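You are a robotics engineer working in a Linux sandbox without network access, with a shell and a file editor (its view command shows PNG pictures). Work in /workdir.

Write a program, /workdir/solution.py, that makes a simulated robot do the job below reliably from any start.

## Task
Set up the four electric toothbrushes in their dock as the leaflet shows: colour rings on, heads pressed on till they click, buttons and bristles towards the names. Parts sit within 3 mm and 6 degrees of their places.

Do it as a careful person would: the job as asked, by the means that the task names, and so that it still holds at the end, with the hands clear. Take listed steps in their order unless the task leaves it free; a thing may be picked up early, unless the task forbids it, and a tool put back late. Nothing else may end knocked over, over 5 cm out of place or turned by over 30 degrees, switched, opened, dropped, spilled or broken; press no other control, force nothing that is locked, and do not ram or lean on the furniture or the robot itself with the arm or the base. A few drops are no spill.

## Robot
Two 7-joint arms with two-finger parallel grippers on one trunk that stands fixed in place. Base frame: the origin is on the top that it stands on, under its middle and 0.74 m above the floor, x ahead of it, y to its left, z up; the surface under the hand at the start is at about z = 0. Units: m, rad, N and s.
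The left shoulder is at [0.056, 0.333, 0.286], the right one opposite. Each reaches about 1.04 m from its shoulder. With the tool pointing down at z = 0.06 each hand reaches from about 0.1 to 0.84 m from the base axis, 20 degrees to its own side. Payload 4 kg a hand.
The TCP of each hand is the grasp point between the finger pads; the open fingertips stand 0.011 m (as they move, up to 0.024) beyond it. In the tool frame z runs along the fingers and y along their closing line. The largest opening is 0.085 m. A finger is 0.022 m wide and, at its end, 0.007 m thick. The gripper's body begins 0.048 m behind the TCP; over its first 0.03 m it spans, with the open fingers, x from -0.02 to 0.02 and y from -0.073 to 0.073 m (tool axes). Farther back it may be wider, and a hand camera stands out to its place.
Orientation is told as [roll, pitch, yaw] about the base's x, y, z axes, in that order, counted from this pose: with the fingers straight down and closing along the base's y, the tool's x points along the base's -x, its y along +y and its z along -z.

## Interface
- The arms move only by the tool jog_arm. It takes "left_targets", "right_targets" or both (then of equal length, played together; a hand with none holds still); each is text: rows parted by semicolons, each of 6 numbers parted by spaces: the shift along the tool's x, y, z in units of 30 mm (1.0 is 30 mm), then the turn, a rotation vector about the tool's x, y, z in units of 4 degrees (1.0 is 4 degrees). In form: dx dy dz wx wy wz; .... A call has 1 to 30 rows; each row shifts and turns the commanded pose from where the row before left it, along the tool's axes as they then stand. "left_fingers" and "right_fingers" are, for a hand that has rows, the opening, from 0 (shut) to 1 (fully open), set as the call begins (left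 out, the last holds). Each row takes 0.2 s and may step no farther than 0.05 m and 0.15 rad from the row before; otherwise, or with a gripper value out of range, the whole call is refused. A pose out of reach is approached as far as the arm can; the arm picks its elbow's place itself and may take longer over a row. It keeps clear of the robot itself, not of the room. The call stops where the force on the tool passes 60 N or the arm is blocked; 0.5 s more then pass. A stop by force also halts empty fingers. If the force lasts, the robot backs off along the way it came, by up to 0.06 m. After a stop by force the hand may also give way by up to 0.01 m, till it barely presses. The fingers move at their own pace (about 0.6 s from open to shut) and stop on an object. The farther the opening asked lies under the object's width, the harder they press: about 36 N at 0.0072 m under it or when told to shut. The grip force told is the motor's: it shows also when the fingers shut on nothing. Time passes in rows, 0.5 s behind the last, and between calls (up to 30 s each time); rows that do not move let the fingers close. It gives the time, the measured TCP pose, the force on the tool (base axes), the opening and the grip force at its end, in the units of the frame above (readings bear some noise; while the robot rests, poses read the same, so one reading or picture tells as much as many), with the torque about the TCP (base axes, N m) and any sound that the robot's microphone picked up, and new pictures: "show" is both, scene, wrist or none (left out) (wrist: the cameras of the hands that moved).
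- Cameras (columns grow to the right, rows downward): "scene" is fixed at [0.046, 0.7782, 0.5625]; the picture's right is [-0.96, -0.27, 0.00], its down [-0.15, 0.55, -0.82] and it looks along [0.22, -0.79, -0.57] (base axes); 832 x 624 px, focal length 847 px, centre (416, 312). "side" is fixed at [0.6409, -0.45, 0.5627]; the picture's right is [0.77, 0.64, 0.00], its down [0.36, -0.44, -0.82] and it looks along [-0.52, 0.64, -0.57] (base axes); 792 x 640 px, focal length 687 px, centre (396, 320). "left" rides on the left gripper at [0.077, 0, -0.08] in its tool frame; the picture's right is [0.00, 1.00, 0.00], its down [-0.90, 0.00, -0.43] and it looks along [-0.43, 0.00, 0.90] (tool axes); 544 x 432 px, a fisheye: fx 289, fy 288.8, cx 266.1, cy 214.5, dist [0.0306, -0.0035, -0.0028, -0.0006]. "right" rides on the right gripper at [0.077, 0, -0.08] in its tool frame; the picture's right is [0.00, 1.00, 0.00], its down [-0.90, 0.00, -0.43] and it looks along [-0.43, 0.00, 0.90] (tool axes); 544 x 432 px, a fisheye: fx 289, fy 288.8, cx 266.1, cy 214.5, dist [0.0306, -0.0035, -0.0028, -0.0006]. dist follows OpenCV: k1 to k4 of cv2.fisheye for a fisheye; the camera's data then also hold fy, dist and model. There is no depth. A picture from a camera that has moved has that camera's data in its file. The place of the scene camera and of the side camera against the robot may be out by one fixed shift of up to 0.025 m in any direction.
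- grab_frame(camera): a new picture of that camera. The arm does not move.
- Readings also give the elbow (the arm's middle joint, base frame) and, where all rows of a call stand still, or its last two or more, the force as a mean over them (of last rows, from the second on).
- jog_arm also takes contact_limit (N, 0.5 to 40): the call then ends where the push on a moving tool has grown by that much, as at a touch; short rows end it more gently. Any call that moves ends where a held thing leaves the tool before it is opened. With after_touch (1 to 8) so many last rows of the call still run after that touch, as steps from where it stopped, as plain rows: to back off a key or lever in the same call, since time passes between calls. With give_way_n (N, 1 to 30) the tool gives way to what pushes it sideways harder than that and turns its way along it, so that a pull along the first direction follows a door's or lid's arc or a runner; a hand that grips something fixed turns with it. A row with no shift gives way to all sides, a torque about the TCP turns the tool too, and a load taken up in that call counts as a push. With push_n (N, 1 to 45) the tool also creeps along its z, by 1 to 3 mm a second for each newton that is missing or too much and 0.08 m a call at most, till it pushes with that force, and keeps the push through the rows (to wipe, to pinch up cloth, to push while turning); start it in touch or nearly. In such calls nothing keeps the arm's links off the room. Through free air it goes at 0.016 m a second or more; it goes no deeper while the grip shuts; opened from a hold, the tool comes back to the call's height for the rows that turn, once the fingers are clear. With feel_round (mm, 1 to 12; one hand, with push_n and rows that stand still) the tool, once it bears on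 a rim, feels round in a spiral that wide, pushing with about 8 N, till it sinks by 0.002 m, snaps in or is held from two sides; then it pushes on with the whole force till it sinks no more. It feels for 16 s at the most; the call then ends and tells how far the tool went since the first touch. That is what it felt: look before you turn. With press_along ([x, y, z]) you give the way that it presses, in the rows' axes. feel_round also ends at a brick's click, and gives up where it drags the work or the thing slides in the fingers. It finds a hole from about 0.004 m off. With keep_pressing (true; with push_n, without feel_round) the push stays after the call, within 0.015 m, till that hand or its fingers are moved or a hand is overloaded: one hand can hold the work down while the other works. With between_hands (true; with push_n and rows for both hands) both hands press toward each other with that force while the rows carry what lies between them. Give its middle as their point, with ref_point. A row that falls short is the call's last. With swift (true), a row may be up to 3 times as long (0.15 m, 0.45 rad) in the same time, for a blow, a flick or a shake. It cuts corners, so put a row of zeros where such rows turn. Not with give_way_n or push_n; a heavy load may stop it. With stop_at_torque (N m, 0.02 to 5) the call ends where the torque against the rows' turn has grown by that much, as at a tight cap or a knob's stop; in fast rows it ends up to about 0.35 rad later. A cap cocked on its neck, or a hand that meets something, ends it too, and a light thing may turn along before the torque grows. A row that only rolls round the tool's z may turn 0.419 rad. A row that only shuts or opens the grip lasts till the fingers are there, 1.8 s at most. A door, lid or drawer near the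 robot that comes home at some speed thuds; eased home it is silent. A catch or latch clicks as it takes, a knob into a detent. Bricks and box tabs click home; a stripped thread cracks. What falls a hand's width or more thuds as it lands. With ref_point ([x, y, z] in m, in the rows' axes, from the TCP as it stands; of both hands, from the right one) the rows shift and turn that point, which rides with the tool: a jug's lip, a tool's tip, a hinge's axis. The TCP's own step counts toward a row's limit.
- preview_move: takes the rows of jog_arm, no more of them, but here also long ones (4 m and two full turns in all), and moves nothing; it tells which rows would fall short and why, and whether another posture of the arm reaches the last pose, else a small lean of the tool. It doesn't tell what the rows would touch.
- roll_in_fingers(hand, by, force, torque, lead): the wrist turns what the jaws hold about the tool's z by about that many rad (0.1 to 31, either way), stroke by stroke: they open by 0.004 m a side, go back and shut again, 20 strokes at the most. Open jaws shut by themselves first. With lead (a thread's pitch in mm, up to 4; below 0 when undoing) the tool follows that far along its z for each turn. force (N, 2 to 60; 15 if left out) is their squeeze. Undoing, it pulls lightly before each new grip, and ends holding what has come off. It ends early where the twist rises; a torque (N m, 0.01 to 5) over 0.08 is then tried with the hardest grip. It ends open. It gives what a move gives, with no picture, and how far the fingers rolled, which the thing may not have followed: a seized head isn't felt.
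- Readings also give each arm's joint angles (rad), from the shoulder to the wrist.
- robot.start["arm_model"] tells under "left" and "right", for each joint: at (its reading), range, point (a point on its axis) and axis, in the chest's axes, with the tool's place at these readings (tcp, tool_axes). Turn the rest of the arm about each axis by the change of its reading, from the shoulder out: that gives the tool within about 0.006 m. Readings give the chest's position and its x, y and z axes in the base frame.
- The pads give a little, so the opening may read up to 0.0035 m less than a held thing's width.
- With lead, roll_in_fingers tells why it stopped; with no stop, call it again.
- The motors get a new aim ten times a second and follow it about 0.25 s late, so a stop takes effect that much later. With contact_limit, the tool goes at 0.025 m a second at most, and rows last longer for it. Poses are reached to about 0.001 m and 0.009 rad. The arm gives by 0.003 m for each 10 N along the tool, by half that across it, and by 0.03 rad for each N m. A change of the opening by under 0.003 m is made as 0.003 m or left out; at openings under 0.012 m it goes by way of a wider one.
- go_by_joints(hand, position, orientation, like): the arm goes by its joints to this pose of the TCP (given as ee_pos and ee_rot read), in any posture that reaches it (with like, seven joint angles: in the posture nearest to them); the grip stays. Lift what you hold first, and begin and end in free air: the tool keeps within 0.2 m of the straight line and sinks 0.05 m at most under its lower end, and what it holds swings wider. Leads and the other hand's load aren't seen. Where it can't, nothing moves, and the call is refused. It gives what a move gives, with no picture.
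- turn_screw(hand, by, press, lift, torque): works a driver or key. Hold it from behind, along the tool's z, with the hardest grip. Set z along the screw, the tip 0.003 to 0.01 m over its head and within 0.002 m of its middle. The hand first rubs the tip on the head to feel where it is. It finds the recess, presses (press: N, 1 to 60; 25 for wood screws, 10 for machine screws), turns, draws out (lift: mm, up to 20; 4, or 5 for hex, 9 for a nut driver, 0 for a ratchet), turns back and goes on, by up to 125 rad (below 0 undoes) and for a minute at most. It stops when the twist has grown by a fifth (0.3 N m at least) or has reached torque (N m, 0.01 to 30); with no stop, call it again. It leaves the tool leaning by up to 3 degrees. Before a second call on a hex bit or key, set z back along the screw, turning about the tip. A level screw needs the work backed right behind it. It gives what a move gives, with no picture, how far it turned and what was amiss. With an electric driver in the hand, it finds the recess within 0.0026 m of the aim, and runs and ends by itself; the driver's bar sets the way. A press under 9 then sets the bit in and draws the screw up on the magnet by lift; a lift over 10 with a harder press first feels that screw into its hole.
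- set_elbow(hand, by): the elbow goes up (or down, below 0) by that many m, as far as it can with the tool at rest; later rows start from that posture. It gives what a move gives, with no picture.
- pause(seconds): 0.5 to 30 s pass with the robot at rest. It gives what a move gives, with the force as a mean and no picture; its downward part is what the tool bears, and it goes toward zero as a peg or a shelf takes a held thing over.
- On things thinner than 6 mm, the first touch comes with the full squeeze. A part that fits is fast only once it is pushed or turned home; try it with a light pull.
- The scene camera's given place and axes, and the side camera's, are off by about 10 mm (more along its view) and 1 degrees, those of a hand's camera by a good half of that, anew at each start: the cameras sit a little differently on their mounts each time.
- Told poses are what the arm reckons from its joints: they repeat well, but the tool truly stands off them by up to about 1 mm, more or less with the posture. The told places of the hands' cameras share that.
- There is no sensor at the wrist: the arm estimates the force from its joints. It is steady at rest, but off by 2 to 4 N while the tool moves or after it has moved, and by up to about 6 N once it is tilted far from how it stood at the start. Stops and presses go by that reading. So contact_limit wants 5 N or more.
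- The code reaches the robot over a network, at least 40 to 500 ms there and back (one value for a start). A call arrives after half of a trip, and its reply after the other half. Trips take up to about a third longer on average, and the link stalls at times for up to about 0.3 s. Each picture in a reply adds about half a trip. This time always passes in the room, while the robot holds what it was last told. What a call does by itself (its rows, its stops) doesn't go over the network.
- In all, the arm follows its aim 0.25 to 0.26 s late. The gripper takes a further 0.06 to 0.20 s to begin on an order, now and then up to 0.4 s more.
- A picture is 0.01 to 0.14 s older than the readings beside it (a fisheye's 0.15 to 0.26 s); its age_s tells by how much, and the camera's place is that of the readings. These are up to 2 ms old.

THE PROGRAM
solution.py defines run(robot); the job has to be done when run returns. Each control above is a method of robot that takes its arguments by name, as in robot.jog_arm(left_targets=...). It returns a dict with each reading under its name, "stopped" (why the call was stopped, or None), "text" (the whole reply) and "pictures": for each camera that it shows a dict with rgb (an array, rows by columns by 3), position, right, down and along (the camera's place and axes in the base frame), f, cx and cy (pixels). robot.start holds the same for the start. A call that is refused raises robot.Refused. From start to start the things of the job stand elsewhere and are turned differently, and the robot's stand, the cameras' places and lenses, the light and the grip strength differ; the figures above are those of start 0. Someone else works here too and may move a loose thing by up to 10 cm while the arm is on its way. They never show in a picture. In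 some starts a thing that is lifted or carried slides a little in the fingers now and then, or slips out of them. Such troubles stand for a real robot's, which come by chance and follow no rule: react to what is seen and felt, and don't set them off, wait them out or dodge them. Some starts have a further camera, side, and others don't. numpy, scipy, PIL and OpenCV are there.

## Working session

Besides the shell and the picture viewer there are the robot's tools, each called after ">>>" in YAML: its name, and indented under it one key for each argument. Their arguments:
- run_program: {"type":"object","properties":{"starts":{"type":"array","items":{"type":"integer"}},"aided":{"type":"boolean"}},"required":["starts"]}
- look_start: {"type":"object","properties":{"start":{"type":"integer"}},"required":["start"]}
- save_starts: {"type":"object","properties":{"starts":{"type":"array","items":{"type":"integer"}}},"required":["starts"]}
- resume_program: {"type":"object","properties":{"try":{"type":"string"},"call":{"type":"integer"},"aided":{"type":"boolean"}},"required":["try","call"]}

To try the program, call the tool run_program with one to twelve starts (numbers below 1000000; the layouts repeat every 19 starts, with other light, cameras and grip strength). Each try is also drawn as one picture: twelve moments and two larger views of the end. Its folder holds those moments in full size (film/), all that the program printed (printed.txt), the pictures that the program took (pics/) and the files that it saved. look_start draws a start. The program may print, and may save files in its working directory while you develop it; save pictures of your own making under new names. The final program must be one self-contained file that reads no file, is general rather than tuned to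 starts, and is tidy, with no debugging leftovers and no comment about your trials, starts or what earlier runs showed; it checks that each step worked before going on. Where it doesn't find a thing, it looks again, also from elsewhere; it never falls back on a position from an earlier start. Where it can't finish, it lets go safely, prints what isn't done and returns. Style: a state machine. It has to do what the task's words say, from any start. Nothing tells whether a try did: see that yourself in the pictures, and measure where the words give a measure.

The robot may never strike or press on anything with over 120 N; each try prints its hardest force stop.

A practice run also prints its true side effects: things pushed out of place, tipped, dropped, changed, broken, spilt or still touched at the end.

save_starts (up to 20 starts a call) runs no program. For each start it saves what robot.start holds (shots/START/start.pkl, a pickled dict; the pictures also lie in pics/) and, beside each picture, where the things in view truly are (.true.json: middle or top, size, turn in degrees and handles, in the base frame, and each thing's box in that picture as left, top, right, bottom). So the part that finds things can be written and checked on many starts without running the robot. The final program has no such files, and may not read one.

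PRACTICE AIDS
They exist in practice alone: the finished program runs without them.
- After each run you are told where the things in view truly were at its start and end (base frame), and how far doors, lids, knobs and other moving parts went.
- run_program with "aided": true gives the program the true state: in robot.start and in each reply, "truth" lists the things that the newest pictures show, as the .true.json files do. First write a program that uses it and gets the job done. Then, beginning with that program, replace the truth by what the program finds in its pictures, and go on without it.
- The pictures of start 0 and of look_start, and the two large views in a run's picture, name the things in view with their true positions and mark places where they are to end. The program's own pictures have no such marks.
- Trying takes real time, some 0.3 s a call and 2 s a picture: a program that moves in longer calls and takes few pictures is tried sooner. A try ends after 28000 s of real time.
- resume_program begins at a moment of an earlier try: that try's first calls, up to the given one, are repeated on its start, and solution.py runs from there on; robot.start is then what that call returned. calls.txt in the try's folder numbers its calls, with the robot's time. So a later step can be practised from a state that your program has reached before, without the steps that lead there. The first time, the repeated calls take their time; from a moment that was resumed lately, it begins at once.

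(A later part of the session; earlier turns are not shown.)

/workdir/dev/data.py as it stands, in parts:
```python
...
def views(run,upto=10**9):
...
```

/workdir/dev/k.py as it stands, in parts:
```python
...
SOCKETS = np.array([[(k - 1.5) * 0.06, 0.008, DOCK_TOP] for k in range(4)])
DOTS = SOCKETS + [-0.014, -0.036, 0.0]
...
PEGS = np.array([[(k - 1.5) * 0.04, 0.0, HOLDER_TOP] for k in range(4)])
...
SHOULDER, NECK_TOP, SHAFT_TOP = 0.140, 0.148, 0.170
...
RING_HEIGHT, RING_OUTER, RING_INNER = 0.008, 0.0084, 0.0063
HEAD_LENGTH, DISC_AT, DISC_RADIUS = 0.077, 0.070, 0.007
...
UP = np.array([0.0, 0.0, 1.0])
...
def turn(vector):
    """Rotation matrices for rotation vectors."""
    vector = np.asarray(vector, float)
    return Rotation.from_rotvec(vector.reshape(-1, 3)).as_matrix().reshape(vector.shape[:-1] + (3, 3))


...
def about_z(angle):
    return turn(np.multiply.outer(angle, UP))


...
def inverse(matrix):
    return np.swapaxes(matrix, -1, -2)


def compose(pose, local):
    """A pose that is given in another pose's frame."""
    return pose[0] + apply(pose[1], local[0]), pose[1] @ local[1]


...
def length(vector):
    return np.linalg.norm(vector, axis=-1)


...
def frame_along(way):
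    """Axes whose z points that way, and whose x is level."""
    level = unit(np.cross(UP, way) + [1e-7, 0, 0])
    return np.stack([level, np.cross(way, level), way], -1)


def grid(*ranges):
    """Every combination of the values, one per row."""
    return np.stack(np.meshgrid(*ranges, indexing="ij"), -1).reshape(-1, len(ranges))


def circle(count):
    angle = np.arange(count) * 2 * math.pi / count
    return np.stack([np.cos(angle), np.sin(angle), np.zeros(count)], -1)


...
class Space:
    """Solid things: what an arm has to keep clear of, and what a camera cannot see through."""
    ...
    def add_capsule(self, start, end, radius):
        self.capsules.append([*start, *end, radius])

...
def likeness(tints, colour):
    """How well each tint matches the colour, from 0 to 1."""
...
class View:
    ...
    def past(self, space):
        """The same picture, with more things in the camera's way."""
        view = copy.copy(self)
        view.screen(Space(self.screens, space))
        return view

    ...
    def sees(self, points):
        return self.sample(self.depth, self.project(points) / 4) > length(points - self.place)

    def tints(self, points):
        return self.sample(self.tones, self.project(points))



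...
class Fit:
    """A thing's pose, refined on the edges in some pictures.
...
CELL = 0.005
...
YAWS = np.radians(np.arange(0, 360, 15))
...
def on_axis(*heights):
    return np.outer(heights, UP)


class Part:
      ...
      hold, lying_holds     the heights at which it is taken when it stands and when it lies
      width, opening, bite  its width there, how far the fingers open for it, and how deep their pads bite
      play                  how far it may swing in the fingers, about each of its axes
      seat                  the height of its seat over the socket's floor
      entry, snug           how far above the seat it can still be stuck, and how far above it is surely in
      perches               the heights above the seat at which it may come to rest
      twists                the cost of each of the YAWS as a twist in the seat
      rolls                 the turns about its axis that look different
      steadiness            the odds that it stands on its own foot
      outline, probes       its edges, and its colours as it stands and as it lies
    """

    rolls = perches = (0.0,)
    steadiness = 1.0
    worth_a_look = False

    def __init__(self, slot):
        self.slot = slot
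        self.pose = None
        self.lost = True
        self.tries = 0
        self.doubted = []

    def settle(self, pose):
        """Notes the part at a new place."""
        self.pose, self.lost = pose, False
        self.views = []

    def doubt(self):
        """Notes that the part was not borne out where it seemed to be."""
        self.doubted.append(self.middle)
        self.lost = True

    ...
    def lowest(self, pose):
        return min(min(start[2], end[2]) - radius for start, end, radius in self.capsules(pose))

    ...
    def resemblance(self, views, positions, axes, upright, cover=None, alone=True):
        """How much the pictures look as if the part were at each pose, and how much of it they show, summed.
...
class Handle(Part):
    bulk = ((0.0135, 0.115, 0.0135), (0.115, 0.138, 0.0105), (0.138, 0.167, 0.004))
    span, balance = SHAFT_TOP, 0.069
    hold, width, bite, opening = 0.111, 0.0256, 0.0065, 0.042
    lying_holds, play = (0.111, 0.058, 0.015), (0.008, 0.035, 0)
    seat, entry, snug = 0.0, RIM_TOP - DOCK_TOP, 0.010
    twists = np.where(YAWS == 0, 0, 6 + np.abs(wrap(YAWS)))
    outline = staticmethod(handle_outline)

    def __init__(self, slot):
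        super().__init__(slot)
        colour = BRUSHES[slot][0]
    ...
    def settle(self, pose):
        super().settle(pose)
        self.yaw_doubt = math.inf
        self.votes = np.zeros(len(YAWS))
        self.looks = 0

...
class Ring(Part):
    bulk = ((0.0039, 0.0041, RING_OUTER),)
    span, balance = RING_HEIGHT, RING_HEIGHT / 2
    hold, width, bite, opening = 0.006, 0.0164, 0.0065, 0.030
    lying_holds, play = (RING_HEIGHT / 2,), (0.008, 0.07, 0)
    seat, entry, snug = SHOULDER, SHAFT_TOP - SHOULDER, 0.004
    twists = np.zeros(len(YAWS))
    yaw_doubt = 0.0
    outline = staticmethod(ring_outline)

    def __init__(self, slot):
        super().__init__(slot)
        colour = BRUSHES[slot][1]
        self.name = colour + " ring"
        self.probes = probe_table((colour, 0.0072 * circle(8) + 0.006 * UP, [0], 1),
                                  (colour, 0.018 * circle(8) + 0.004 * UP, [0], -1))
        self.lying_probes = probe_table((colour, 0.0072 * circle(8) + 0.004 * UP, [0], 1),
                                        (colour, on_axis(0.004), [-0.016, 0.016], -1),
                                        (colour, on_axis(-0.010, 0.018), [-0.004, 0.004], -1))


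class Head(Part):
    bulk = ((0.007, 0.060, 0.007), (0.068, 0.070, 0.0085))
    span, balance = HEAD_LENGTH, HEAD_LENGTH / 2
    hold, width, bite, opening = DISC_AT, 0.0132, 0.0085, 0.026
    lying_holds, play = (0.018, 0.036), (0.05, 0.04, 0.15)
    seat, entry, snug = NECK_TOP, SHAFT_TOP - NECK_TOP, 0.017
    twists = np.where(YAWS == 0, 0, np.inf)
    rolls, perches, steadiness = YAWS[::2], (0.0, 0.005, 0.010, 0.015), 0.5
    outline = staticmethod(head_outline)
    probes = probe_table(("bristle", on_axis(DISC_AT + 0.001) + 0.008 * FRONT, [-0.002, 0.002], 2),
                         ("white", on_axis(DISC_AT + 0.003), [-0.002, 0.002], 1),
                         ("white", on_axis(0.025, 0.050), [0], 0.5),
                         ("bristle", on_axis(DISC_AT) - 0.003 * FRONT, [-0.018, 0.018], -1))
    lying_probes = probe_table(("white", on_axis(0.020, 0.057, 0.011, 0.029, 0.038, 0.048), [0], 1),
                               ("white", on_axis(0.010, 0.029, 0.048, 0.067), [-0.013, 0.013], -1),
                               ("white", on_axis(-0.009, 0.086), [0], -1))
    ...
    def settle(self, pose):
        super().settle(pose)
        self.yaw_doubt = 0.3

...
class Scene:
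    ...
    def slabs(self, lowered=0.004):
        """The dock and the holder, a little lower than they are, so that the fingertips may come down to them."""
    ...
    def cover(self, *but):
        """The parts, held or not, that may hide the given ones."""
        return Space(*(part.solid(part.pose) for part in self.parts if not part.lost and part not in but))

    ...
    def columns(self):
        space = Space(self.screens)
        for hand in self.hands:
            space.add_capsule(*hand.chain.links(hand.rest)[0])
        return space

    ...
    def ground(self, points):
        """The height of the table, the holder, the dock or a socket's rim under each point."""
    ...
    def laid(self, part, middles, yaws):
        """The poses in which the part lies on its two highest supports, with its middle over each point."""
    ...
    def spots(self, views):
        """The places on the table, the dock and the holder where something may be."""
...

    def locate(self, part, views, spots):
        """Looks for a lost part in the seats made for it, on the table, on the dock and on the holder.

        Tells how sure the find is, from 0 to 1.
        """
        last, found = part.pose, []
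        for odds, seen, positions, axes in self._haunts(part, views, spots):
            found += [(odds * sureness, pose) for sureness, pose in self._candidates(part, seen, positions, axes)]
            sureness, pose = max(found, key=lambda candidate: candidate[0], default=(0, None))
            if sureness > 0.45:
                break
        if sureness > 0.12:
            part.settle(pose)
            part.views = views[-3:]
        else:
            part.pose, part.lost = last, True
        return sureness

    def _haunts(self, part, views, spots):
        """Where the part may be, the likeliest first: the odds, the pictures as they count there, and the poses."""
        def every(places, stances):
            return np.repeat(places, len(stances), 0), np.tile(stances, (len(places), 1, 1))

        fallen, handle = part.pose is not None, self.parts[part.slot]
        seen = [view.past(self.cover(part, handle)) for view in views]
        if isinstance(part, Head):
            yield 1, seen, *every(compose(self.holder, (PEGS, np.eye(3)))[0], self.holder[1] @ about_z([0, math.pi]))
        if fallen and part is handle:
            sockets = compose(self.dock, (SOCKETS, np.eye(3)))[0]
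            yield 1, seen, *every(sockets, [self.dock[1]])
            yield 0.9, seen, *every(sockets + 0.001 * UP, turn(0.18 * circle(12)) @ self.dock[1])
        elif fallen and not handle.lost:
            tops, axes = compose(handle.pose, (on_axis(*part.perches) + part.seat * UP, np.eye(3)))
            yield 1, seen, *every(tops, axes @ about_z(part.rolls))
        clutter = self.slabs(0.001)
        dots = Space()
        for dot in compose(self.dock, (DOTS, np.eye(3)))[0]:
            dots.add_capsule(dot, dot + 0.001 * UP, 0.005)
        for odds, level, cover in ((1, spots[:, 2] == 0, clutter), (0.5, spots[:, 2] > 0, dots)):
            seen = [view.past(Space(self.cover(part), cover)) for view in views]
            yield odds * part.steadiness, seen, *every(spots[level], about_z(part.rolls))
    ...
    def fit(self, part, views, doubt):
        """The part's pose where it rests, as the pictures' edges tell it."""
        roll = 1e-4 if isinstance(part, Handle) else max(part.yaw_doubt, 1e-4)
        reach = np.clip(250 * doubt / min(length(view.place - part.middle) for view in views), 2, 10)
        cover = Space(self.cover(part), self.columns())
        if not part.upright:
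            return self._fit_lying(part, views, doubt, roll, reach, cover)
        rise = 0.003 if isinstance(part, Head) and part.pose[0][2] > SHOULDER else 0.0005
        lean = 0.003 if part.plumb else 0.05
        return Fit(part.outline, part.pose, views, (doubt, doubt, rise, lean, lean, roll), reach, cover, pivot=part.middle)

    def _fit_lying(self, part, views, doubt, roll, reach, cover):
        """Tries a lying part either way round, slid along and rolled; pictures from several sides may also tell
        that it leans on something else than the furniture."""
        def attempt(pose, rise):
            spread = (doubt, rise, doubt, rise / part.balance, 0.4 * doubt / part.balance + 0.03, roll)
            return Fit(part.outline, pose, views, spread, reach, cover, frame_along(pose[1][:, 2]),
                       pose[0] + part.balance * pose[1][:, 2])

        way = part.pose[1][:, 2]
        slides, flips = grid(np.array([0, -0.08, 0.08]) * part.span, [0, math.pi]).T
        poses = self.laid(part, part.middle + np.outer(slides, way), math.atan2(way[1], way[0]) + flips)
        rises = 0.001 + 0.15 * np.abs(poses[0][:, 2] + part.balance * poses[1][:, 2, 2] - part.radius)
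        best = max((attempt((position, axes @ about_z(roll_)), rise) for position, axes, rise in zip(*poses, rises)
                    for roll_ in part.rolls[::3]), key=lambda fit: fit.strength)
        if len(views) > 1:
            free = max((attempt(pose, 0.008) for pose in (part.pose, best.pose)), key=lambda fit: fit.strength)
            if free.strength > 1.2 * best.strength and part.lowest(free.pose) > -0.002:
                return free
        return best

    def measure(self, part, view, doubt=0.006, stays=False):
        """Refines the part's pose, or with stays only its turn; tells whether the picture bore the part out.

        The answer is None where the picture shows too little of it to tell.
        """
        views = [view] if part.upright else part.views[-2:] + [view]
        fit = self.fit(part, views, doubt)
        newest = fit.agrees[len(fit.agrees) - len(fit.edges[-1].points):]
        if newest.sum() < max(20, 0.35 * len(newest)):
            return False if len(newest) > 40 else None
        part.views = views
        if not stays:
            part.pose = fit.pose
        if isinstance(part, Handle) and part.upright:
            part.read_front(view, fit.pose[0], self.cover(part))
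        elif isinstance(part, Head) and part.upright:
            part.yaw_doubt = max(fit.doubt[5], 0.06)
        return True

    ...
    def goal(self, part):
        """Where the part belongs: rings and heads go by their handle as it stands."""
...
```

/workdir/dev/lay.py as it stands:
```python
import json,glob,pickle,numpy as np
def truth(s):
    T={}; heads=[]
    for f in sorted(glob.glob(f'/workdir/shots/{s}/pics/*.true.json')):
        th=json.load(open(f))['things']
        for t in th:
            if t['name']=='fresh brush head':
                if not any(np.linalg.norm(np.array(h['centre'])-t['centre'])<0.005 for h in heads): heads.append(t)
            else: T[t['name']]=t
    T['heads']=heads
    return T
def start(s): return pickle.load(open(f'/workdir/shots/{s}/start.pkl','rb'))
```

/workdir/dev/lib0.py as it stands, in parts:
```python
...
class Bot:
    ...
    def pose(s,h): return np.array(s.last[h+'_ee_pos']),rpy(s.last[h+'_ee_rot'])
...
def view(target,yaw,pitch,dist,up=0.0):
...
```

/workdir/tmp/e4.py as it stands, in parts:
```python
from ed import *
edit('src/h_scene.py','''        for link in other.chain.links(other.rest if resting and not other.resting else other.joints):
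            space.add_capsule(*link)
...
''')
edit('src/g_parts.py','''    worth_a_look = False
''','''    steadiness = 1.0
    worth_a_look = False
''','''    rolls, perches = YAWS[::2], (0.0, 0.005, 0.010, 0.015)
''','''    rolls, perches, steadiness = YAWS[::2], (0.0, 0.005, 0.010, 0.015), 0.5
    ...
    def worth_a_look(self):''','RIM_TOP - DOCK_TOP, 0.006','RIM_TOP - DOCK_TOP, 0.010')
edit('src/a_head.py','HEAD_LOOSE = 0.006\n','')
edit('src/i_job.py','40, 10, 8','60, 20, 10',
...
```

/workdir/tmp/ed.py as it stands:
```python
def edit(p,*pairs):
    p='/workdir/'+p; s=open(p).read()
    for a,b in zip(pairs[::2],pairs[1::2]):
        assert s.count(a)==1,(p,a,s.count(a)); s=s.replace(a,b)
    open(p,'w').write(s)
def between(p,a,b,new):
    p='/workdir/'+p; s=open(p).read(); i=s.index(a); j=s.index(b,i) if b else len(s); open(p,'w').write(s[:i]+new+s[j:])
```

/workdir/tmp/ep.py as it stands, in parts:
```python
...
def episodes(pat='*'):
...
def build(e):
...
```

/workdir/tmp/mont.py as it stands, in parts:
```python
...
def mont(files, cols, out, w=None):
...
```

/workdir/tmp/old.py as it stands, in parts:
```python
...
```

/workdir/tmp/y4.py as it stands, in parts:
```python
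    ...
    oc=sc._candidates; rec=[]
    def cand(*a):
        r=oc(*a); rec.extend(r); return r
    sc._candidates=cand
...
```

View /workdir/tmp/a.png

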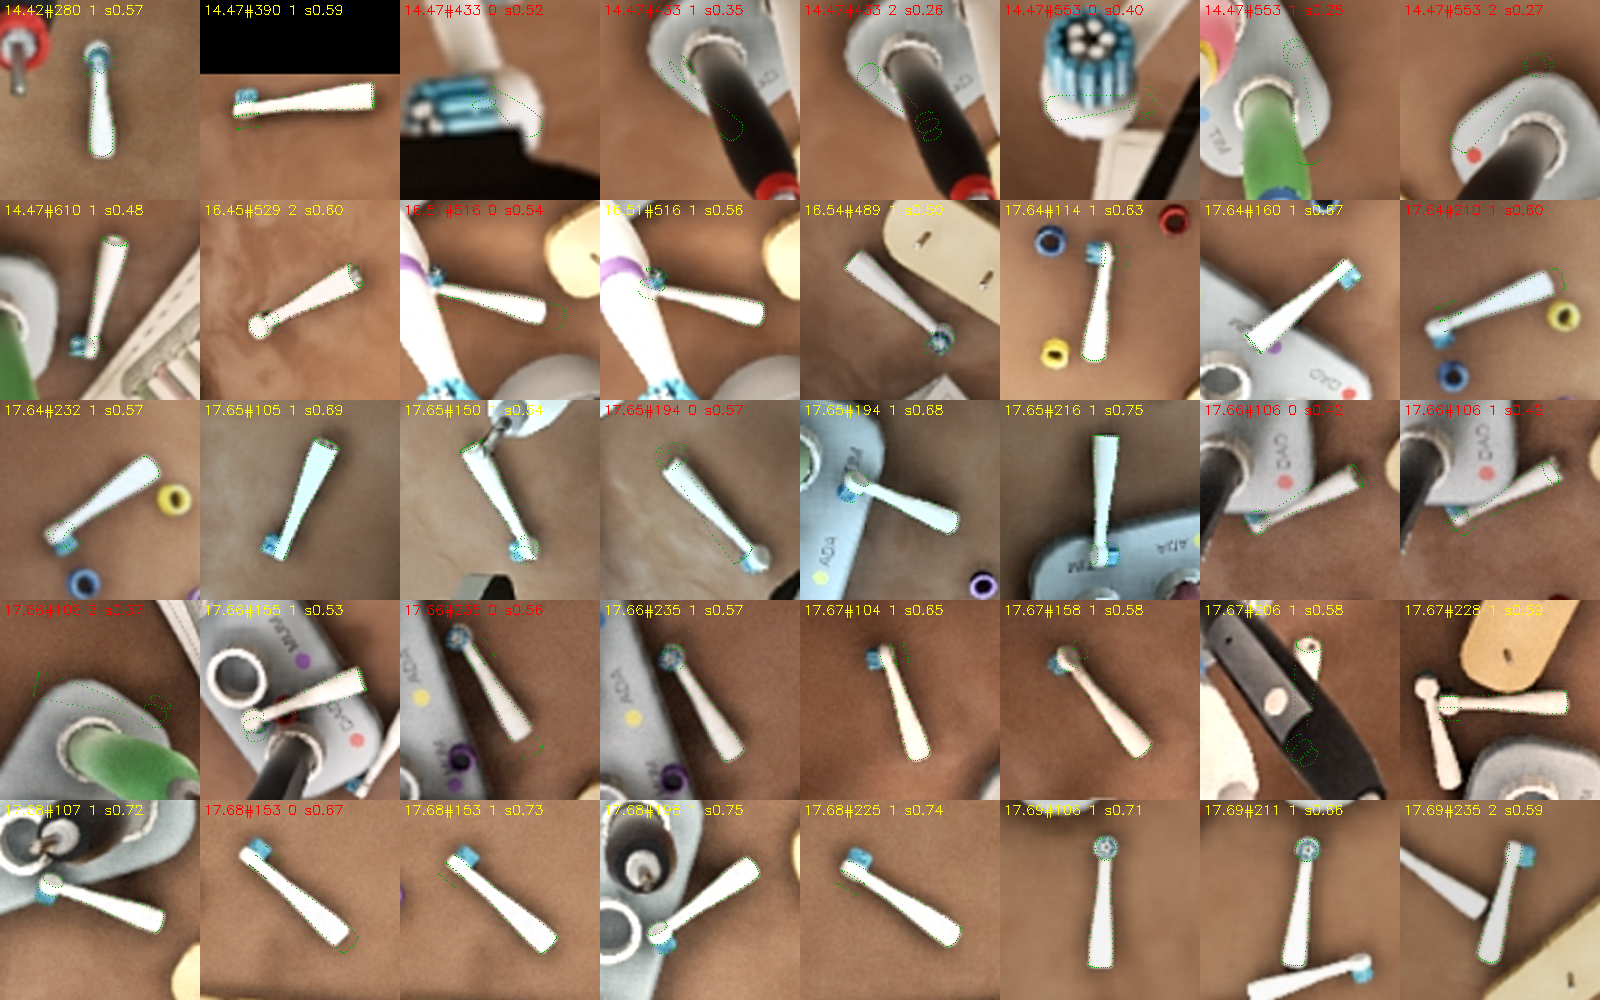

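```bash
cd /workdir/tmp; export OPENBLAS_NUM_THREADS=1; cat > e1.py <<'E'
from ed import *
between('src/h_scene.py','    def _fit_lying(','    def measure(','''    def _fit_lying(self, part, views, doubt, reach, cover):
        """Tries a lying part either way round, slid along and rolled.

        Pictures from several sides may also tell that it leans on something other than the dock or the holder.
        """
        def attempt(pose, rise):
            spread = doubt, rise, doubt, rise / part.balance, 0.03 + 0.4 * doubt / part.balance, part.roll_doubt
            return Fit(part.outline, pose, views, spread, reach, cover, frame_along(pose[1][:, 2]),
                       pose[0] + part.balance * pose[1][:, 2])

        def merit(fit):
            colours = [part.resemblance(views, fit.pose[0][None], fit.pose[1], upright)[0] for upright in (True, False)]
            return fit.strength * (1 + np.sum(colours) / len(views))

        way = part.pose[1][:, 2]
        slides, flips = grid(np.array([0, -0.08, 0.08]) * part.span, [0, math.pi]).T
        positions, frames = self.laid(part, part.middle + np.outer(slides, way), math.atan2(way[1], way[0]) + flips)
        rises = 0.001 + 0.15 * np.abs(positions[:, 2] + part.balance * frames[:, 2, 2] - part.radius)
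        best = max((attempt((position, axes @ about_z(roll)), rise)
                    for position, axes, rise in zip(positions, frames, rises) for roll in part.rolls[::3]), key=merit)
        if len(views) > 1:
            free = max((attempt(pose, 0.008) for pose in (part.pose, best.pose)), key=merit)
            if merit(free) > 1.2 * merit(best) and part.lowest(free.pose) > -0.002:
                return free
        return best

''')
edit('src/h_scene.py','''        roll = 1e-4 if isinstance(part, Handle) else max(part.yaw_doubt, 1e-4)
''','','self._fit_lying(part, views, doubt, roll, reach, cover)','self._fit_lying(part, views, doubt, reach, cover)',
'''        return Fit(part.outline, part.pose, views, (doubt, doubt, rise, lean, lean, roll), reach, cover, pivot=part.middle)''',
'''        spread = doubt, doubt, rise, lean, lean, part.roll_doubt
        return Fit(part.outline, part.pose, views, spread, reach, cover, pivot=part.middle)''',
'part.yaw_doubt = max(fit.doubt[5], 0.06)','part.roll_doubt = max(fit.doubt[5], 0.06)')
edit('src/g_parts.py','''    worth_a_look = False
''','''    yaw_doubt, roll_doubt, worth_a_look = 0.0, 1e-4, False
''','''    yaw_doubt = 0.0
    outline = staticmethod(ring_outline)''','''    outline = staticmethod(ring_outline)''','self.yaw_doubt = 0.3','self.roll_doubt = 0.3')
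E
python e1.py; cd ..; cat src/*.py > dev/k.py; cd tmp; python y4.py 8 12; python y4.py 0 8
```

```text
14.47#433 He0 z221 t9 | X[  -3 -248  -42] t89 s.48 | X[-66 129 -12] t71 s.35 | X[-62 132 -11] t115 s.26
14.47#553 He2 z221 t10 | X[170 -87 -42] t89 s.41 | X[  49   52 -187] t84 s.25 | X[-77 131 -30] t86 s.27
16.51#516 He2 z7 t90 | X[-11  -7   1] t88 s.54 | [-1  1  0] t88 s.56
17.64#210 He2 z7 t90 | [ 3 -1  0] t109 s.75 | X[-4 -7  0] t88 s.60 | [-1 -1  0] t89 s.61
17.65#194 He2 z18 t72 | X[ 2 11  1] t89 s.57 | [ 3 -2  1] t72 s.68 | [ 3 -2  2] t71 s.68
17.66#106 He0 z7 t90 | X[14 -2 21] t69 s.46 | X[ 4 -3 14] t94 s.43 | X[181 164  18] t86 s.37
17.66#155 He1 z30 t82 | [ 3 -7 -3] t89 s.53 | X[ 6 -8  4] t93 s.50 | [2 0 1] t83 s.48
17.66#235 He3 z7 t93 | X[-12 -10   1] t89 s.56 | [-1 -1  1] t89 s.53 | [-1 -1  2] t90 s.49
ok/lost/wrong by views [[24, 0, 6], [25, 0, 5], [25, 0, 3]] slowest 7.3s
14.41#48 Ha0 z85 t0 | X[-10  15   0] t0 s.29 | [ 0 -1  0] t0 s.47
14.43#58 Ha0 z12 t91 | [2 0 1] t91 s.53 | X[  594 -1067     1] t90 s.27
14.47#533 Ri0 z164 t0 | X[ -66 -151 -156] t76 s.72 | X[ -66 -151 -156] t77 s.18 | X[ 118 -203 -156] t83 s.16
15.45#69 Ha1 z85 t0 | X[10  3  0] t0 s.40
16.45#60 Ha1 z12 t91 | X[ 15 -36  73] t0 s.49 | [1 1 1] t90 s.68 | [1 1 1] t90 s.69
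16.45#92 Ha1 z105 t0 | X[-142  -89  -85] t101 s.34 | [0 0 0] t0 s.26 | [0 0 0] t0 s.26
16.45#242 Ri2 z4 t0 | X[1 0 4] t116 s.53 | X[5 8 5] t91 s.37
16.45#246 Ri3 z4 t0 | X[2 4 4] t86 s.51 | X[2 3 4] t86 s.44
16.51#396 Ha1 z105 t0 | X[  6 133 -56] t64 s.25 | X[-24 -73 -71] t92 s.24 | [1 0 1] t0 s.25
16.54#168 Ha1 z105 t0 | X[-31  16 -69] t88 s.22 | X[ -7 -82 -70] t81 s.19 | X[ 26 -86 -83] t90 s.21
16.56#67 Ha1 z25 t106 | X[171 -65  19] t96 s.39 | [ 1 -1 -1] t105 s.69
16.56#130 Ha2 z85 t0 | X[ 55  51 -72] t90 s.35 | [1 1 0] t0 s.57
16.60#97 Ha1 z12 t91 | X[-30  -5   1] t90 s.52 | [0 0 1] t91 s.73
16.60#369 Ha1 z12 t91 | X[-298 -346   73] t0 s.46
16.60#398 Ha1 z105 t0 | X[-34   0 -72] t87 s.22 | X[-32  -2 -70] t84 s.27 | [0 0 1] t0 s.23
16.62#81 Ha1 z25 t82 | X[ 4  5 -5] t86 s.54 | [ 1 -2  0] t83 s.69
16.62#117 Ha1 z105 t0 | X[  35 -105  -70] t90 s.32 | X[-38  34 -80] t100 s.25 | X[-34  23 -83] t96 s.21
16.62#389 Ri0 z24 t0 | X[-7 42  6] t125 s.15 | LOST | X[-1 -1 -1] t86 s.25
16.62#566 Ri2 z8 t95 | X[ 1 -1 -4] t0 s.49 | [-1 -2  1] t75 s.66 | [-1 -2  1] t75 s.53
17.64#188 Ri1 z4 t180 | [-2 -1  0] t0 s.49 | X[ 1 -1  4] t111 s.63 | [1 0 0] t0 s.50
17.64#267 Ha1 z19 t86 | X[10  3 -6] t90 s.40 | [ 1  0 -1] t86 s.57 | [ 1  1 -4] t89 s.50
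17.66#133 Ri0 z24 t0 | X[11 -6  4] t96 s.34 | [0 0 0] t0 s.25 | [0 0 0] t0 s.24
17.66#183 Ri1 z24 t0 | X[-5  1  4] t99 s.52 | X[-1  1  1] t108 s.54 | X[-1  0  1] t106 s.41
17.67#181 Ri1 z24 t0 | X[ 0 -4  4] t100 s.53 | X[2 0 1] t92 s.39
17.69#132 Ri0 z8 t95 | X[ 1 -2 -4] t0 s.57 | [-2 -1  0] t102 s.50 | [-2  0  1] t74 s.55
17.69#262 Ri2 z24 t0 | X[-5 -2  4] t95 s.42 | X[-5 -4  6] t72 s.32 | X[-235 -352  -16] t66 s.32
ok/lost/wrong by views [[55, 0, 24], [54, 1, 12], [29, 0, 6]] slowest 5.9s
```

```bash
cd /workdir/tmp; export OPENBLAS_NUM_THREADS=1; cat > y5.py <<'E'
from ep import *
for e in episodes():
    t=e['t']; c=np.array(t['centre'])
    if not 4<=e['i']<8 or c[2]>0.05: continue
    sc,p,W=build(e); o=f"{e['tag']:10} z{c[2]*1000:.0f} t{t['tilt']:3}"
    for v in W[:3]:
        T=[x for x in v.truth if x['name']==t['name']]
        if not T: continue
        c=np.array(T[0]['centre']); v=v.past(sc.cover(p))
        if not v.sees(c[None]+0.004*UP)[0] or length(v.place-c)>0.5: continue
        g=c*(1,1,0); g=g+sc.ground(g[None])[0]*UP
        p.settle((g,np.eye(3))); f=sc.fit(p,[v],0.004); r=p.resemblance([v],f.pose[0][None],f.pose[1],True)[0][0]
        best=None
        for yaw in np.radians([0,30,60,90,120,150]):
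            P,A=sc.laid(p,g[None],np.array([yaw])); p.settle((P[0],A[0])); f2=sc.fit(p,[v],0.004); r2=p.resemblance([v],f2.pose[0][None],f2.pose[1],False)[0][0]
            if best is None or f2.strength*r2>best[0].strength*best[1]: best=f2,r2
        o+=f" | {r:.2f} {f.support:.2f} {f.strength:3.0f} / {best[1]:.2f} {best[0].support:.2f} {best[0].strength:3.0f}"
    print(o.replace('0.','.'))
E
python y5.py
```

```text
13.1#170   z4 t180 | 1.00 .56  60 / .86 .71  79 | 1.00 .63  80 / .94 .68  87
13.1#306   z4 t  0 | 1.00 .65  77 / .75 .73  81 | 1.00 .60  71 / .95 .65  80
14.40#51   z4 t  0 | 1.00 .68  77 / 1.00 .69  76 | 1.00 .65  71 / .87 .89  91
14.40#298  z8 t 95
14.41#112  z4 t180 | 1.00 .87 128 / .71 .73 109
14.42#170  z4 t180 | 1.00 .74  98 / .75 .74  83 | 1.00 .65  77 / .98 .85  87
14.47#325  z4 t180 | .94 .69  94 / .93 .68  94 | 1.00 .74 115 / .87 .63  91
15.45#107  z4 t  0 | .87 .74  99 / .73 .63  82 | .68 .79 105 / .41 .66  91 | .63 .71  99 / .94 .65  79
16.45#242  z4 t  0 | .37 .54  42 / .62 .64  76 | .25 .54  50 / .24 .76  68
16.45#246  z4 t  0 | .48 .61  86 / .59 .66  83 | .67 .66 100 / .87 .73  97
16.45#418  z4 t  0 | 1.00 .66  81 / .87 .69  94 | 1.00 .66  68 / .90 .85  93
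16.51#264  z4 t  0 | 1.00 .65  79 / .87 .66  75 | 1.00 .55  56 / 1.00 .69  76
16.54#282  z4 t  0 | .87 .84 113 / .91 .69 101 | 1.00 .74  84 / 1.00 .76  79
16.54#348  z4 t  0 | .97 .84 126 / .74 .73  95 | 1.00 .77 103 / .75 .69  90
16.60#190  z4 t  0 | 1.00 .82 106 / .87 .66  80
16.62#389  z24 t  0 | .20 .68  76 / .32 .74  72
16.62#566  z8 t 95 | 1.00 .55  53 / 1.00 .69  76 | .68 .40  41 / 1.00 1.00 130 | .82 .53  52 / .92 .53  62
17.64#136  z8 t 95 | .75 .44  39 / 1.00 .79  70 | .69 .34  33 / 1.00 .85 106 | .87 .44  41 / .87 .76  68
17.64#188  z4 t180 | .91 .63  70 / 1.00 .73  78 | .95 .63  76 / 1.00 .66  74 | .99 .60  66 / 1.00 .68  75
17.65#128  z4 t  0 | 1.00 .76  83 / 1.00 .77  93 | 1.00 .69  87 / .87 .74  93 | .95 .69  90 / .91 .74  93
17.65#172  z4 t180 | 1.00 .89 130 / .87 .76 104 | 1.00 .94 138 / .99 .76 113 | 1.00 .87 119 / 1.00 .77 109
17.65#238  z4 t  0 | 1.00 .66 108 / .87 .66  94 | 1.00 .87 126 / .93 .76 113 | 1.00 .77 118 / .99 .73 111
17.66#133  z24 t  0 | .84 .65  79 / .68 .71  79 | .75 .73  84 / .49 .85  89 | .47 .62  70 / .70 .77  99
17.66#183  z24 t  0 | .88 .68  79 / 1.00 .76  82 | .86 .65  72 / .89 .79  86 | .89 .63  70 / .95 .73  77
17.66#261  z4 t  0 | 1.00 .65  99 / 1.00 .81 117 | .55 .55  75 / .75 .68  93 | .41 .61  80 / 1.00 .77  98
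17.67#130  z8 t 95 | .84 .55  47 / .88 .60  68 | .63 .48  42 / 1.00 .76  91
17.67#181  z24 t  0 | 1.00 .73  87 / .99 .84  91 | .83 .74 105 / .88 .87 118
17.68#129  z4 t180 | 1.00 .60  75 / .87 .76  85 | 1.00 .68  91 / 1.00 .69  93 | 1.00 .82 102 / .82 .79 101
17.68#175  z8 t 95 | .50 .37  34 / 1.00 .94 103 | 1.00 .58  59 / 1.00 .71  88 | .87 .63  60 / .96 .66  72
17.68#253  z4 t  0 | 1.00 .63  97 / .91 .71  94 | 1.00 .61  81 / .97 .71  94
17.69#132  z8 t 95 | .93 .68  61 / .93 .73  84 | .70 .50  44 / .92 .92  97 | .62 .52  43 / .85 .88  89
17.69#185  z4 t180 | 1.00 .77  95 / 1.00 .79  99 | .87 .87 115 / .68 .74  97 | 1.00 .74  93 / .87 .68  78
17.69#262  z24 t  0 | .92 .58  67 / .86 .71  80 | 1.00 .63  78 / 1.00 .77  99
```

```bash
cd /workdir/tmp; export OPENBLAS_NUM_THREADS=1; cat > y6.py <<'E'
from ep import *
for e in episodes():
    t=e['t']; c=np.array(t['centre'])
    if e['i']!=1: continue
    sc,p,W=build(e); o=f"{e['tag']:10} z{c[2]*1000:3.0f}"
    for n in(1,2,3):
        if n>len(W): break
        seen=[v.past(sc.cover(p)) for v in W[:n]]; p.settle(sc.goal(p)); f=sc.fit(p,seen,0.006); P=sc.goal(p)
        r=[p.resemblance(seen,P[0][None],P[1],True,None,a) for a in(True,False)]
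        o+=f" | {r[0][0][0]/(r[0][1][0]+1e-6):.2f} {r[1][0][0]/(r[1][1][0]+1e-6):.2f} sh{r[0][1][0]/n:.1f} sup{f.support:.2f} n{f.shown}"
    print(o.replace('0.','.'))
E
python y6.py; python - <<'E'
from ep import *
ims=[]
for e in episodes():
    if e['tag'] in('14.43#58','14.47#433','14.47#553'):
        for v in build(e)[2][:3]: ims.append(v.rgb[:,:,::-1])
mont(ims,4,'a.png',400)
E
```

```text
13.2#63    z 12 | .17 .35 sh1.0 sup.21 n129 | .13 .42 sh1.0 sup.20 n258 | .09 .56 sh1.0 sup.26 n383
14.41#107  z 12 | .11 .22 sh1.0 sup.32 n129 | .15 .30 sh1.0 sup.28 n258
15.45#69   z 85 | .20 .34 sh.6 sup.41 n61
15.45#352  z 12 | .11 .63 sh1.0 sup.32 n128 | .11 .63 sh.5 sup.30 n128 | .16 .51 sh.7 sup.27 n257
16.45#60   z 12 | .16 .44 sh1.0 sup.28 n129 | .22 .51 sh1.0 sup.20 n258 | .20 .48 sh1.0 sup.21 n375
16.45#92   z105 | .33 1.00 sh1.0 sup.71 n129 | .37 1.00 sh1.0 sup.67 n258 | .42 1.00 sh1.0 sup.68 n388
16.51#396  z105 | .31 1.00 sh.9 sup.65 n107 | .31 1.00 sh.4 sup.62 n134 | .40 .96 sh.6 sup.70 n243
16.54#168  z105 | .00 1.00 sh.9 sup.73 n117 | .27 1.00 sh.9 sup.70 n247 | .17 1.00 sh1.0 sup.69 n367
16.56#67   z 25 | .08 .46 sh1.0 sup.27 n129 | .07 .62 sh.8 sup.31 n188
16.56#517  z 12 | .25 .63 sh1.0 sup.30 n129 | .18 .42 sh1.0 sup.25 n258
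16.60#97   z 12 | .12 .35 sh1.0 sup.23 n129 | .09 .23 sh1.0 sup.24 n216
16.60#132  z 12 | .11 .54 sh1.0 sup.33 n129 | .07 .38 sh1.0 sup.25 n247
16.60#369  z 12 | .14 .29 sh1.0 sup.28 n124
16.60#398  z105 | .20 1.00 sh1.0 sup.83 n115 | .20 1.00 sh.5 sup.83 n115 | .35 1.00 sh.7 sup.81 n244
16.62#81   z 25 | .11 .21 sh1.0 sup.26 n130 | .15 .40 sh1.0 sup.25 n258
16.62#117  z105 | .25 .75 sh1.0 sup.67 n129 | .17 .88 sh1.0 sup.61 n256 | .15 .89 sh.8 sup.60 n292
17.64#267  z 19 | .12 .18 sh1.0 sup.17 n130 | .24 .45 sh1.0 sup.17 n259 | .20 .36 sh1.0 sup.18 n389
17.65#262  z 11 | .03 .14 sh.5 sup.28 n95 | .16 .29 sh.8 sup.21 n225 | .16 .34 sh.8 sup.19 n354
17.66#285  z 11 | .16 .63 sh1.0 sup.40 n129 | .09 .34 sh1.0 sup.31 n258 | .10 .33 sh1.0 sup.29 n360
17.68#278  z 12 | .00 .14 sh1.0 sup.42 n130 | .04 .16 sh.9 sup.42 n200 | .06 .15 sh.9 sup.32 n330
```

View /workdir/tmp/a.png

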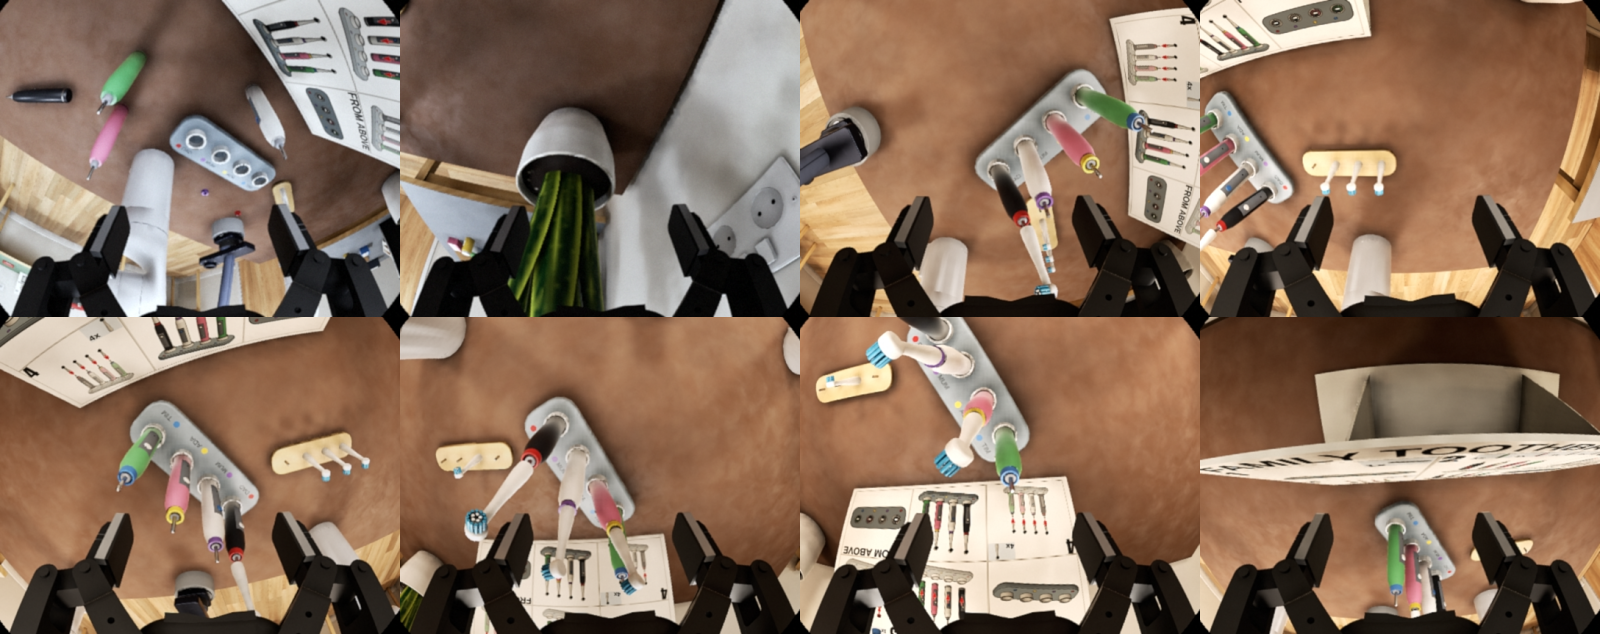

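```bash
cd /workdir/tmp; export OPENBLAS_NUM_THREADS=1; cat > e1.py <<'E'
from ed import *
between('src/h_scene.py','    def locate(self, part, views, spots):','    def _fit_lying(','''    def locate(self, part, views, spots):
        """Looks for a lost part in the seats made for it, on the table, on the dock and on the holder.

        Tells how sure the find is, from 0 to 1.
        """
        last, haunts = part.pose, self._haunts(part, views, spots, fallen=part.pose is not None)
        seen = [view.past(self.cover(part, self.parts[part.slot])) for view in views]
        found = [(0, None)]
        for poses in self._seats(part, fallen=last is not None):
            found += self._candidates(part, seen, *poses, alone=False)
        for odds, seen, poses in haunts:
            if max(sureness for sureness, _ in found) > (0.6 if last else 0.45):
                break
            found += [(odds * sureness, pose) for sureness, pose in self._candidates(part, seen, *poses)]
        sureness, pose = max(found, key=lambda candidate: candidate[0])
        if sureness > 0.12:
            part.settle(pose)
            part.views = views[-3:]
        else:
            part.pose, part.lost = last, True
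        return sureness

    def _seats(self, part, fallen):
        """Sets of poses that the part may have on a peg, in a socket or on its handle, where it may also lean."""
        handle, seats = self.parts[part.slot], []
        if isinstance(part, Head):
            seats += [every(compose(self.holder, (PEGS, np.eye(3)))[0], self.holder[1] @ about_z([0, math.pi]))]
        if fallen and (part is handle or not handle.lost):
            places, axes = compose(self.dock, (SOCKETS, np.eye(3))) if part is handle else compose(
                handle.pose, (on_axis(*part.perches) + part.seat * UP, np.eye(3)))
            stances = axes @ about_z(part.rolls)
            seats += [every(places, stances), every(places, np.concatenate(turn(0.17 * circle(12))[:, None] @ stances))]
        return seats

    def _haunts(self, part, views, spots, fallen):
        """Where else the part may be: the odds, the pictures as they count there, and the poses."""
        dots = Space()
        for dot in compose(self.dock, (DOTS, np.eye(3)))[0]:
            dots.add_capsule(dot, dot + 0.001 * UP, 0.005)
        on_table, on_slab, lying = part.odds
        for odds, level, cover in ((on_table, spots[:, 2] == 0, self.slabs(0.001)), (on_slab, spots[:, 2] > 0, dots)):
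            seen = [view.past(Space(self.cover(part), cover)) for view in views]
            yield odds, seen, every(spots[level], about_z(part.rolls))
        if fallen:
            seen = [view.past(Space(self.cover(part), dots, self.slabs(0.008))) for view in views]
            positions, axes = self.laid(part, *every(spots, np.radians(np.arange(0, 180, 10))))
            colours, table = part.lying_probes
            ends = positions[:, None] + table[[0, 2], :3] @ inverse(axes)
            like = sum(likeness(view.tints(ends), colours[0]) * view.sees(ends) for view in seen).max(1)
            yield lying, seen, (positions[like > 0.4], axes[like > 0.4])

    def _candidates(self, part, views, positions, axes, alone=True):
        """The likeliest of the poses, refined, each with how sure it is (0 to 1)."""
        def score(positions, axes):
            total, shown = part.resemblance(views, positions, axes, upright, alone=alone)
            return total / (shown + 0.15 * len(views) + 0.1)

        if not len(positions):
            return []
        upright, middles = axes[0, 2, 2] > 0.9, positions + part.balance * axes[..., 2]
        trust = 0.6 ** sum(length(middles - place) < 0.03 for place in part.doubted) * np.ones(len(middles))
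        scores = trust * np.concatenate([score(positions[i:i + 5000], axes[i:i + 5000])
                                         for i in range(0, len(positions), 5000)])
        nearby = grid(*[np.arange(-2, 3) * CELL / 4] * 2, [0.0]) * alone
        found = []
        while len(found) < 6 and scores.max() > max([0.08] + [1.2 * sureness for sureness, _ in found]):
            best = scores.argmax()
            finer = score(positions[best] + nearby, axes[best])
            part.settle((positions[best] + nearby[finer > 0.95 * finer.max()].mean(0), axes[best]))
            fit = self.fit(part, views, 0.006)
            found.append((trust[best] * finer.max() * fit.support, fit.pose))
            scores[length((middles - middles[best])[:, :2]) < 0.025] = 0
        return found

    def fit(self, part, views, doubt):
        """The part's pose where it rests, as the pictures' edges tell it."""
        reach = np.clip(250 * doubt / min(length(view.place - part.middle) for view in views), 2, 10)
        cover = Space(self.cover(part), self.columns())
        if not part.upright:
            return self._fit_lying(part, views, doubt, reach, cover)
        loose = isinstance(part, Head) and part.pose[0][2] > SHOULDER
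        lean = 0.05 if loose or not part.plumb else 0.003
        spread = doubt, doubt, 0.003 if loose else 0.0005, lean, lean, part.roll_doubt
        fits = []
        for shift in (0 * UP, *(doubt * circle(6))):
            pose = part.pose[0] + shift, part.pose[1]
            fits.append(Fit(part.outline, pose, views, spread, reach, cover, pivot=part.middle + shift))
            if fits[0].support > 0.55:
                break
        return max(fits, key=lambda fit: fit.strength * (1.15 if fit is fits[0] else 1))

''')
edit('src/a_head.py','''def circle(count):''','''def every(firsts, seconds):
    """Every pair of one of the firsts and one of the seconds, as two arrays."""
    first, second = grid(np.arange(len(firsts)), np.arange(len(seconds))).T
    return np.asarray(firsts)[first], np.asarray(seconds)[second]


def circle(count):''')
edit('src/g_parts.py','''      steadiness            the odds that it stands on its own foot
''','''      odds                  the odds that it stands on the table, stands on the dock or the holder, and lies
''','''    steadiness = 1.0
''','','''    span, balance = SHAFT_TOP, 0.069
''','''    span, balance, odds = SHAFT_TOP, 0.069, (1, 0.5, 1)
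''','span, balance = RING_HEIGHT, RING_HEIGHT / 2','span, balance, odds = RING_HEIGHT, RING_HEIGHT / 2, (1, 0.9, 0.7)',
'span, balance = HEAD_LENGTH, HEAD_LENGTH / 2','span, balance, odds = HEAD_LENGTH, HEAD_LENGTH / 2, (0.6, 0.4, 1)',
'rolls, perches, steadiness = YAWS[::2], (0.0, 0.005, 0.010, 0.015), 0.5','rolls, perches = YAWS[::2], (0.0, 0.005, 0.010, 0.015)')
E
python e1.py; cd ..; cat src/*.py > dev/k.py; cd tmp; sed -i 's/def cand(\*a):/def cand(*a,**kw):/; s/r=oc(\*a);/r=oc(*a,**kw);/' y4.py; python y4.py 0 12; cat v1.sh; cat v1.py
```

```text
14.47#433 He0 z221 t9 | X[  -2 -212  -42] t89 s.49 | X[-66 129 -12] t71 s.35 | X[-62 132 -11] t115 s.26
14.47#518 Ha0 z106 t11 | X[-25  11 -53] t70 s.40 | [ 0  0 -2] t11 s.44 | [ 0  0 -2] t11 s.43
14.47#533 Ri0 z164 t0 | X[ -86 -141 -155] t76 s.48 | X[  -8   11 -117] t106 s.13 | X[  10  -33 -144] t92 s.13
14.47#553 He2 z221 t10 | X[170 -87 -42] t89 s.41 | X[-79 156 -22] t88 s.33 | X[-79 156 -26] t90 s.27
16.45#242 Ri2 z4 t0 | [ 1 -2  0] t0 s.43 | [0 0 0] t0 s.31
16.51#516 He2 z7 t90 | X[-11  -7   1] t88 s.54 | [-1  1  0] t88 s.56
16.56#67 Ha1 z25 t106 | X[129 -68  30] t94 s.45 | [ 1 -1 -1] t105 s.69
16.60#97 Ha1 z12 t91 | X[-30  -5   1] t90 s.52 | [0 0 1] t91 s.73
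16.62#81 Ha1 z25 t82 | X[ 4  5 -5] t86 s.54 | [ 1 -2  0] t83 s.69
16.62#117 Ha1 z105 t0 | X[-2 12 -1] t9 s.43 | [ 1 -2  0] t0 s.45 | [ 1 -2  0] t0 s.43
16.62#389 Ri0 z24 t0 | [2 0 0] t0 s.15 | LOST | [0 0 0] t0 s.28
16.62#566 Ri2 z8 t95 | X[ 1 -1 -4] t0 s.49 | [-1 -2  1] t75 s.46 | [-1 -2  1] t75 s.37
17.64#267 Ha1 z19 t86 | X[10  3 -6] t90 s.40 | [ 1  0 -1] t86 s.57 | [ 1  1 -4] t89 s.50
17.66#106 He0 z7 t90 | X[14 -2 21] t69 s.46 | X[ 4 -3 14] t94 s.43 | X[-276  230    1] t89 s.37
Still running in the background as job /tmp/bash_jobs.1000/6324278052dc (pid 9368).
```

```bash
tail -n +15 /tmp/bash_jobs.1000/6324278052dc/stdout; cat /tmp/bash_jobs.1000/6324278052dc/stderr
```

```text
17.66#155 He1 z30 t82 | [ 3 -7 -3] t89 s.53 | X[ 6 -8  4] t93 s.50 | [2 0 1] t83 s.48
17.66#235 He3 z7 t93 | X[-12 -10   1] t89 s.56 | [-1 -1  1] t89 s.53 | [-1 -1  2] t90 s.49
17.67#130 Ri0 z8 t95 | X[-10  -2  -4] t0 s.39 | [2 1 0] t82 s.39 | [ 2 -2  0] t102 s.29
17.68#175 Ri1 z8 t95 | [ 1 -1  0] t100 s.46 | [1 0 0] t80 s.41 | [ 0 -1  1] t94 s.32
17.69#132 Ri0 z8 t95 | X[ 1 -2 -4] t0 s.57 | X[ 1 -1 -4] t0 s.39 | [-2  0  1] t74 s.38
ok/lost/wrong by views [[94, 0, 15], [90, 1, 6], [59, 0, 4]] slowest 10.7s
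#!/bin/bash
cd /workdir/tmp; export OPENBLAS_NUM_THREADS=1
(python v1.py 0 $* > /tmp/va.txt &  python v1.py 1 $* > /tmp/vb.txt; wait); cat /tmp/va.txt /tmp/vb.txt | sort > /tmp/v1.txt
python - <<'P'
import re,numpy as np
L=open('/tmp/v1.txt').read().splitlines(); R=[]
for l in L:
    m=re.findall(r'(\d\.\d\d)/(\d\.\d\d)',l)
    if m: R.append([float(x) for p in m for x in p]+[int(re.search(r'tab(\d+)',l).group(1)),int(l.split()[-1][:-1])])
    if not m or 'LOST' in l or '(' in l or min(R[-1][0:6:2])<0.25: print(l)
R=np.array(R); np.set_printoptions(precision=2,suppress=True,linewidth=200); print(np.percentile(R,[0,10,50,100],axis=0))
P
"""survey evaluation over all saved surveys: v1.py 0|1"""
from old import *
import time,k,drive,glob
RUNS=SURVEYS+['013_start1']+[os.path.basename(d) for d in sorted(glob.glob('/workdir/runs/01[4-9]_*')+glob.glob('/workdir/runs/0[2-9]?_*'))]
if len(sys.argv)>2: RUNS=[r for r in RUNS if any(a in r for a in sys.argv[2:])]
for run in RUNS[int(sys.argv[1])::2]:
    H,V=views(run,upto=10**9 if run in SURVEYS else 30); T=shot_truth(layout(run)); t=time.time()
    if run not in SURVEYS: V=V[:12]
    sc=Scene(list(H.values()))
    for v in V:
        v.arms=Space()
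        for l in v.robot: v.arms.add_capsule(*l)
        v.screen(Space(v.arms,sc.screens))
    ok=sc.chart(V)
    if not ok: print(run,'NO CHART'); continue
    spots=sc.spots(V)
    truth=[x for n,x in T.items() if n!='heads']+T['heads']; o=f'{run} n{len(spots)} tab{sc.table.sum()//100} '
    oc=sc._candidates; rec=[]; best=[]; sec=[]
    def c(*a):
        r=oc(*a); rec.extend(x[0]*(0.5 if len(a[2])>4 and a[2][0,2]>0 else 1) for x in r); return r
    sc._candidates=c
    for p in sc.parts:
        rec.clear(); sc.locate(p,V,spots); rec.sort(reverse=True); rec+=[0,0]; best.append(rec[0]); sec.append(rec[1])
        if p.lost: o+=drive.short(p)+'LOST '; continue
        if isinstance(p,Handle):
            for v in V: sc.measure(p,v,0.003,True)
        tt,mid=drive.tpose(p,truth); d=length(mid-tt['centre']); a=abs(np.degrees(wrap(yaw_of(p.pose[1])-np.radians(tt['yaw']))))
        if d>0.004 or (not isinstance(p,Ring) and p.yaw_doubt<1 and a>10): o+=drive.short(p)+drive.perr(p,truth)+' '
    o+='| '+' '.join(f'{min(best[i:i+4]):.2f}/{max(sec[i:i+4]) if i<8 else 0:.2f}' for i in (0,4,8))+f' known {sum(p.yaw_doubt<1 for p in sc.parts[:4] if not p.lost)}'
    print(o,f'{time.time()-t:.0f}s',flush=True)
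```

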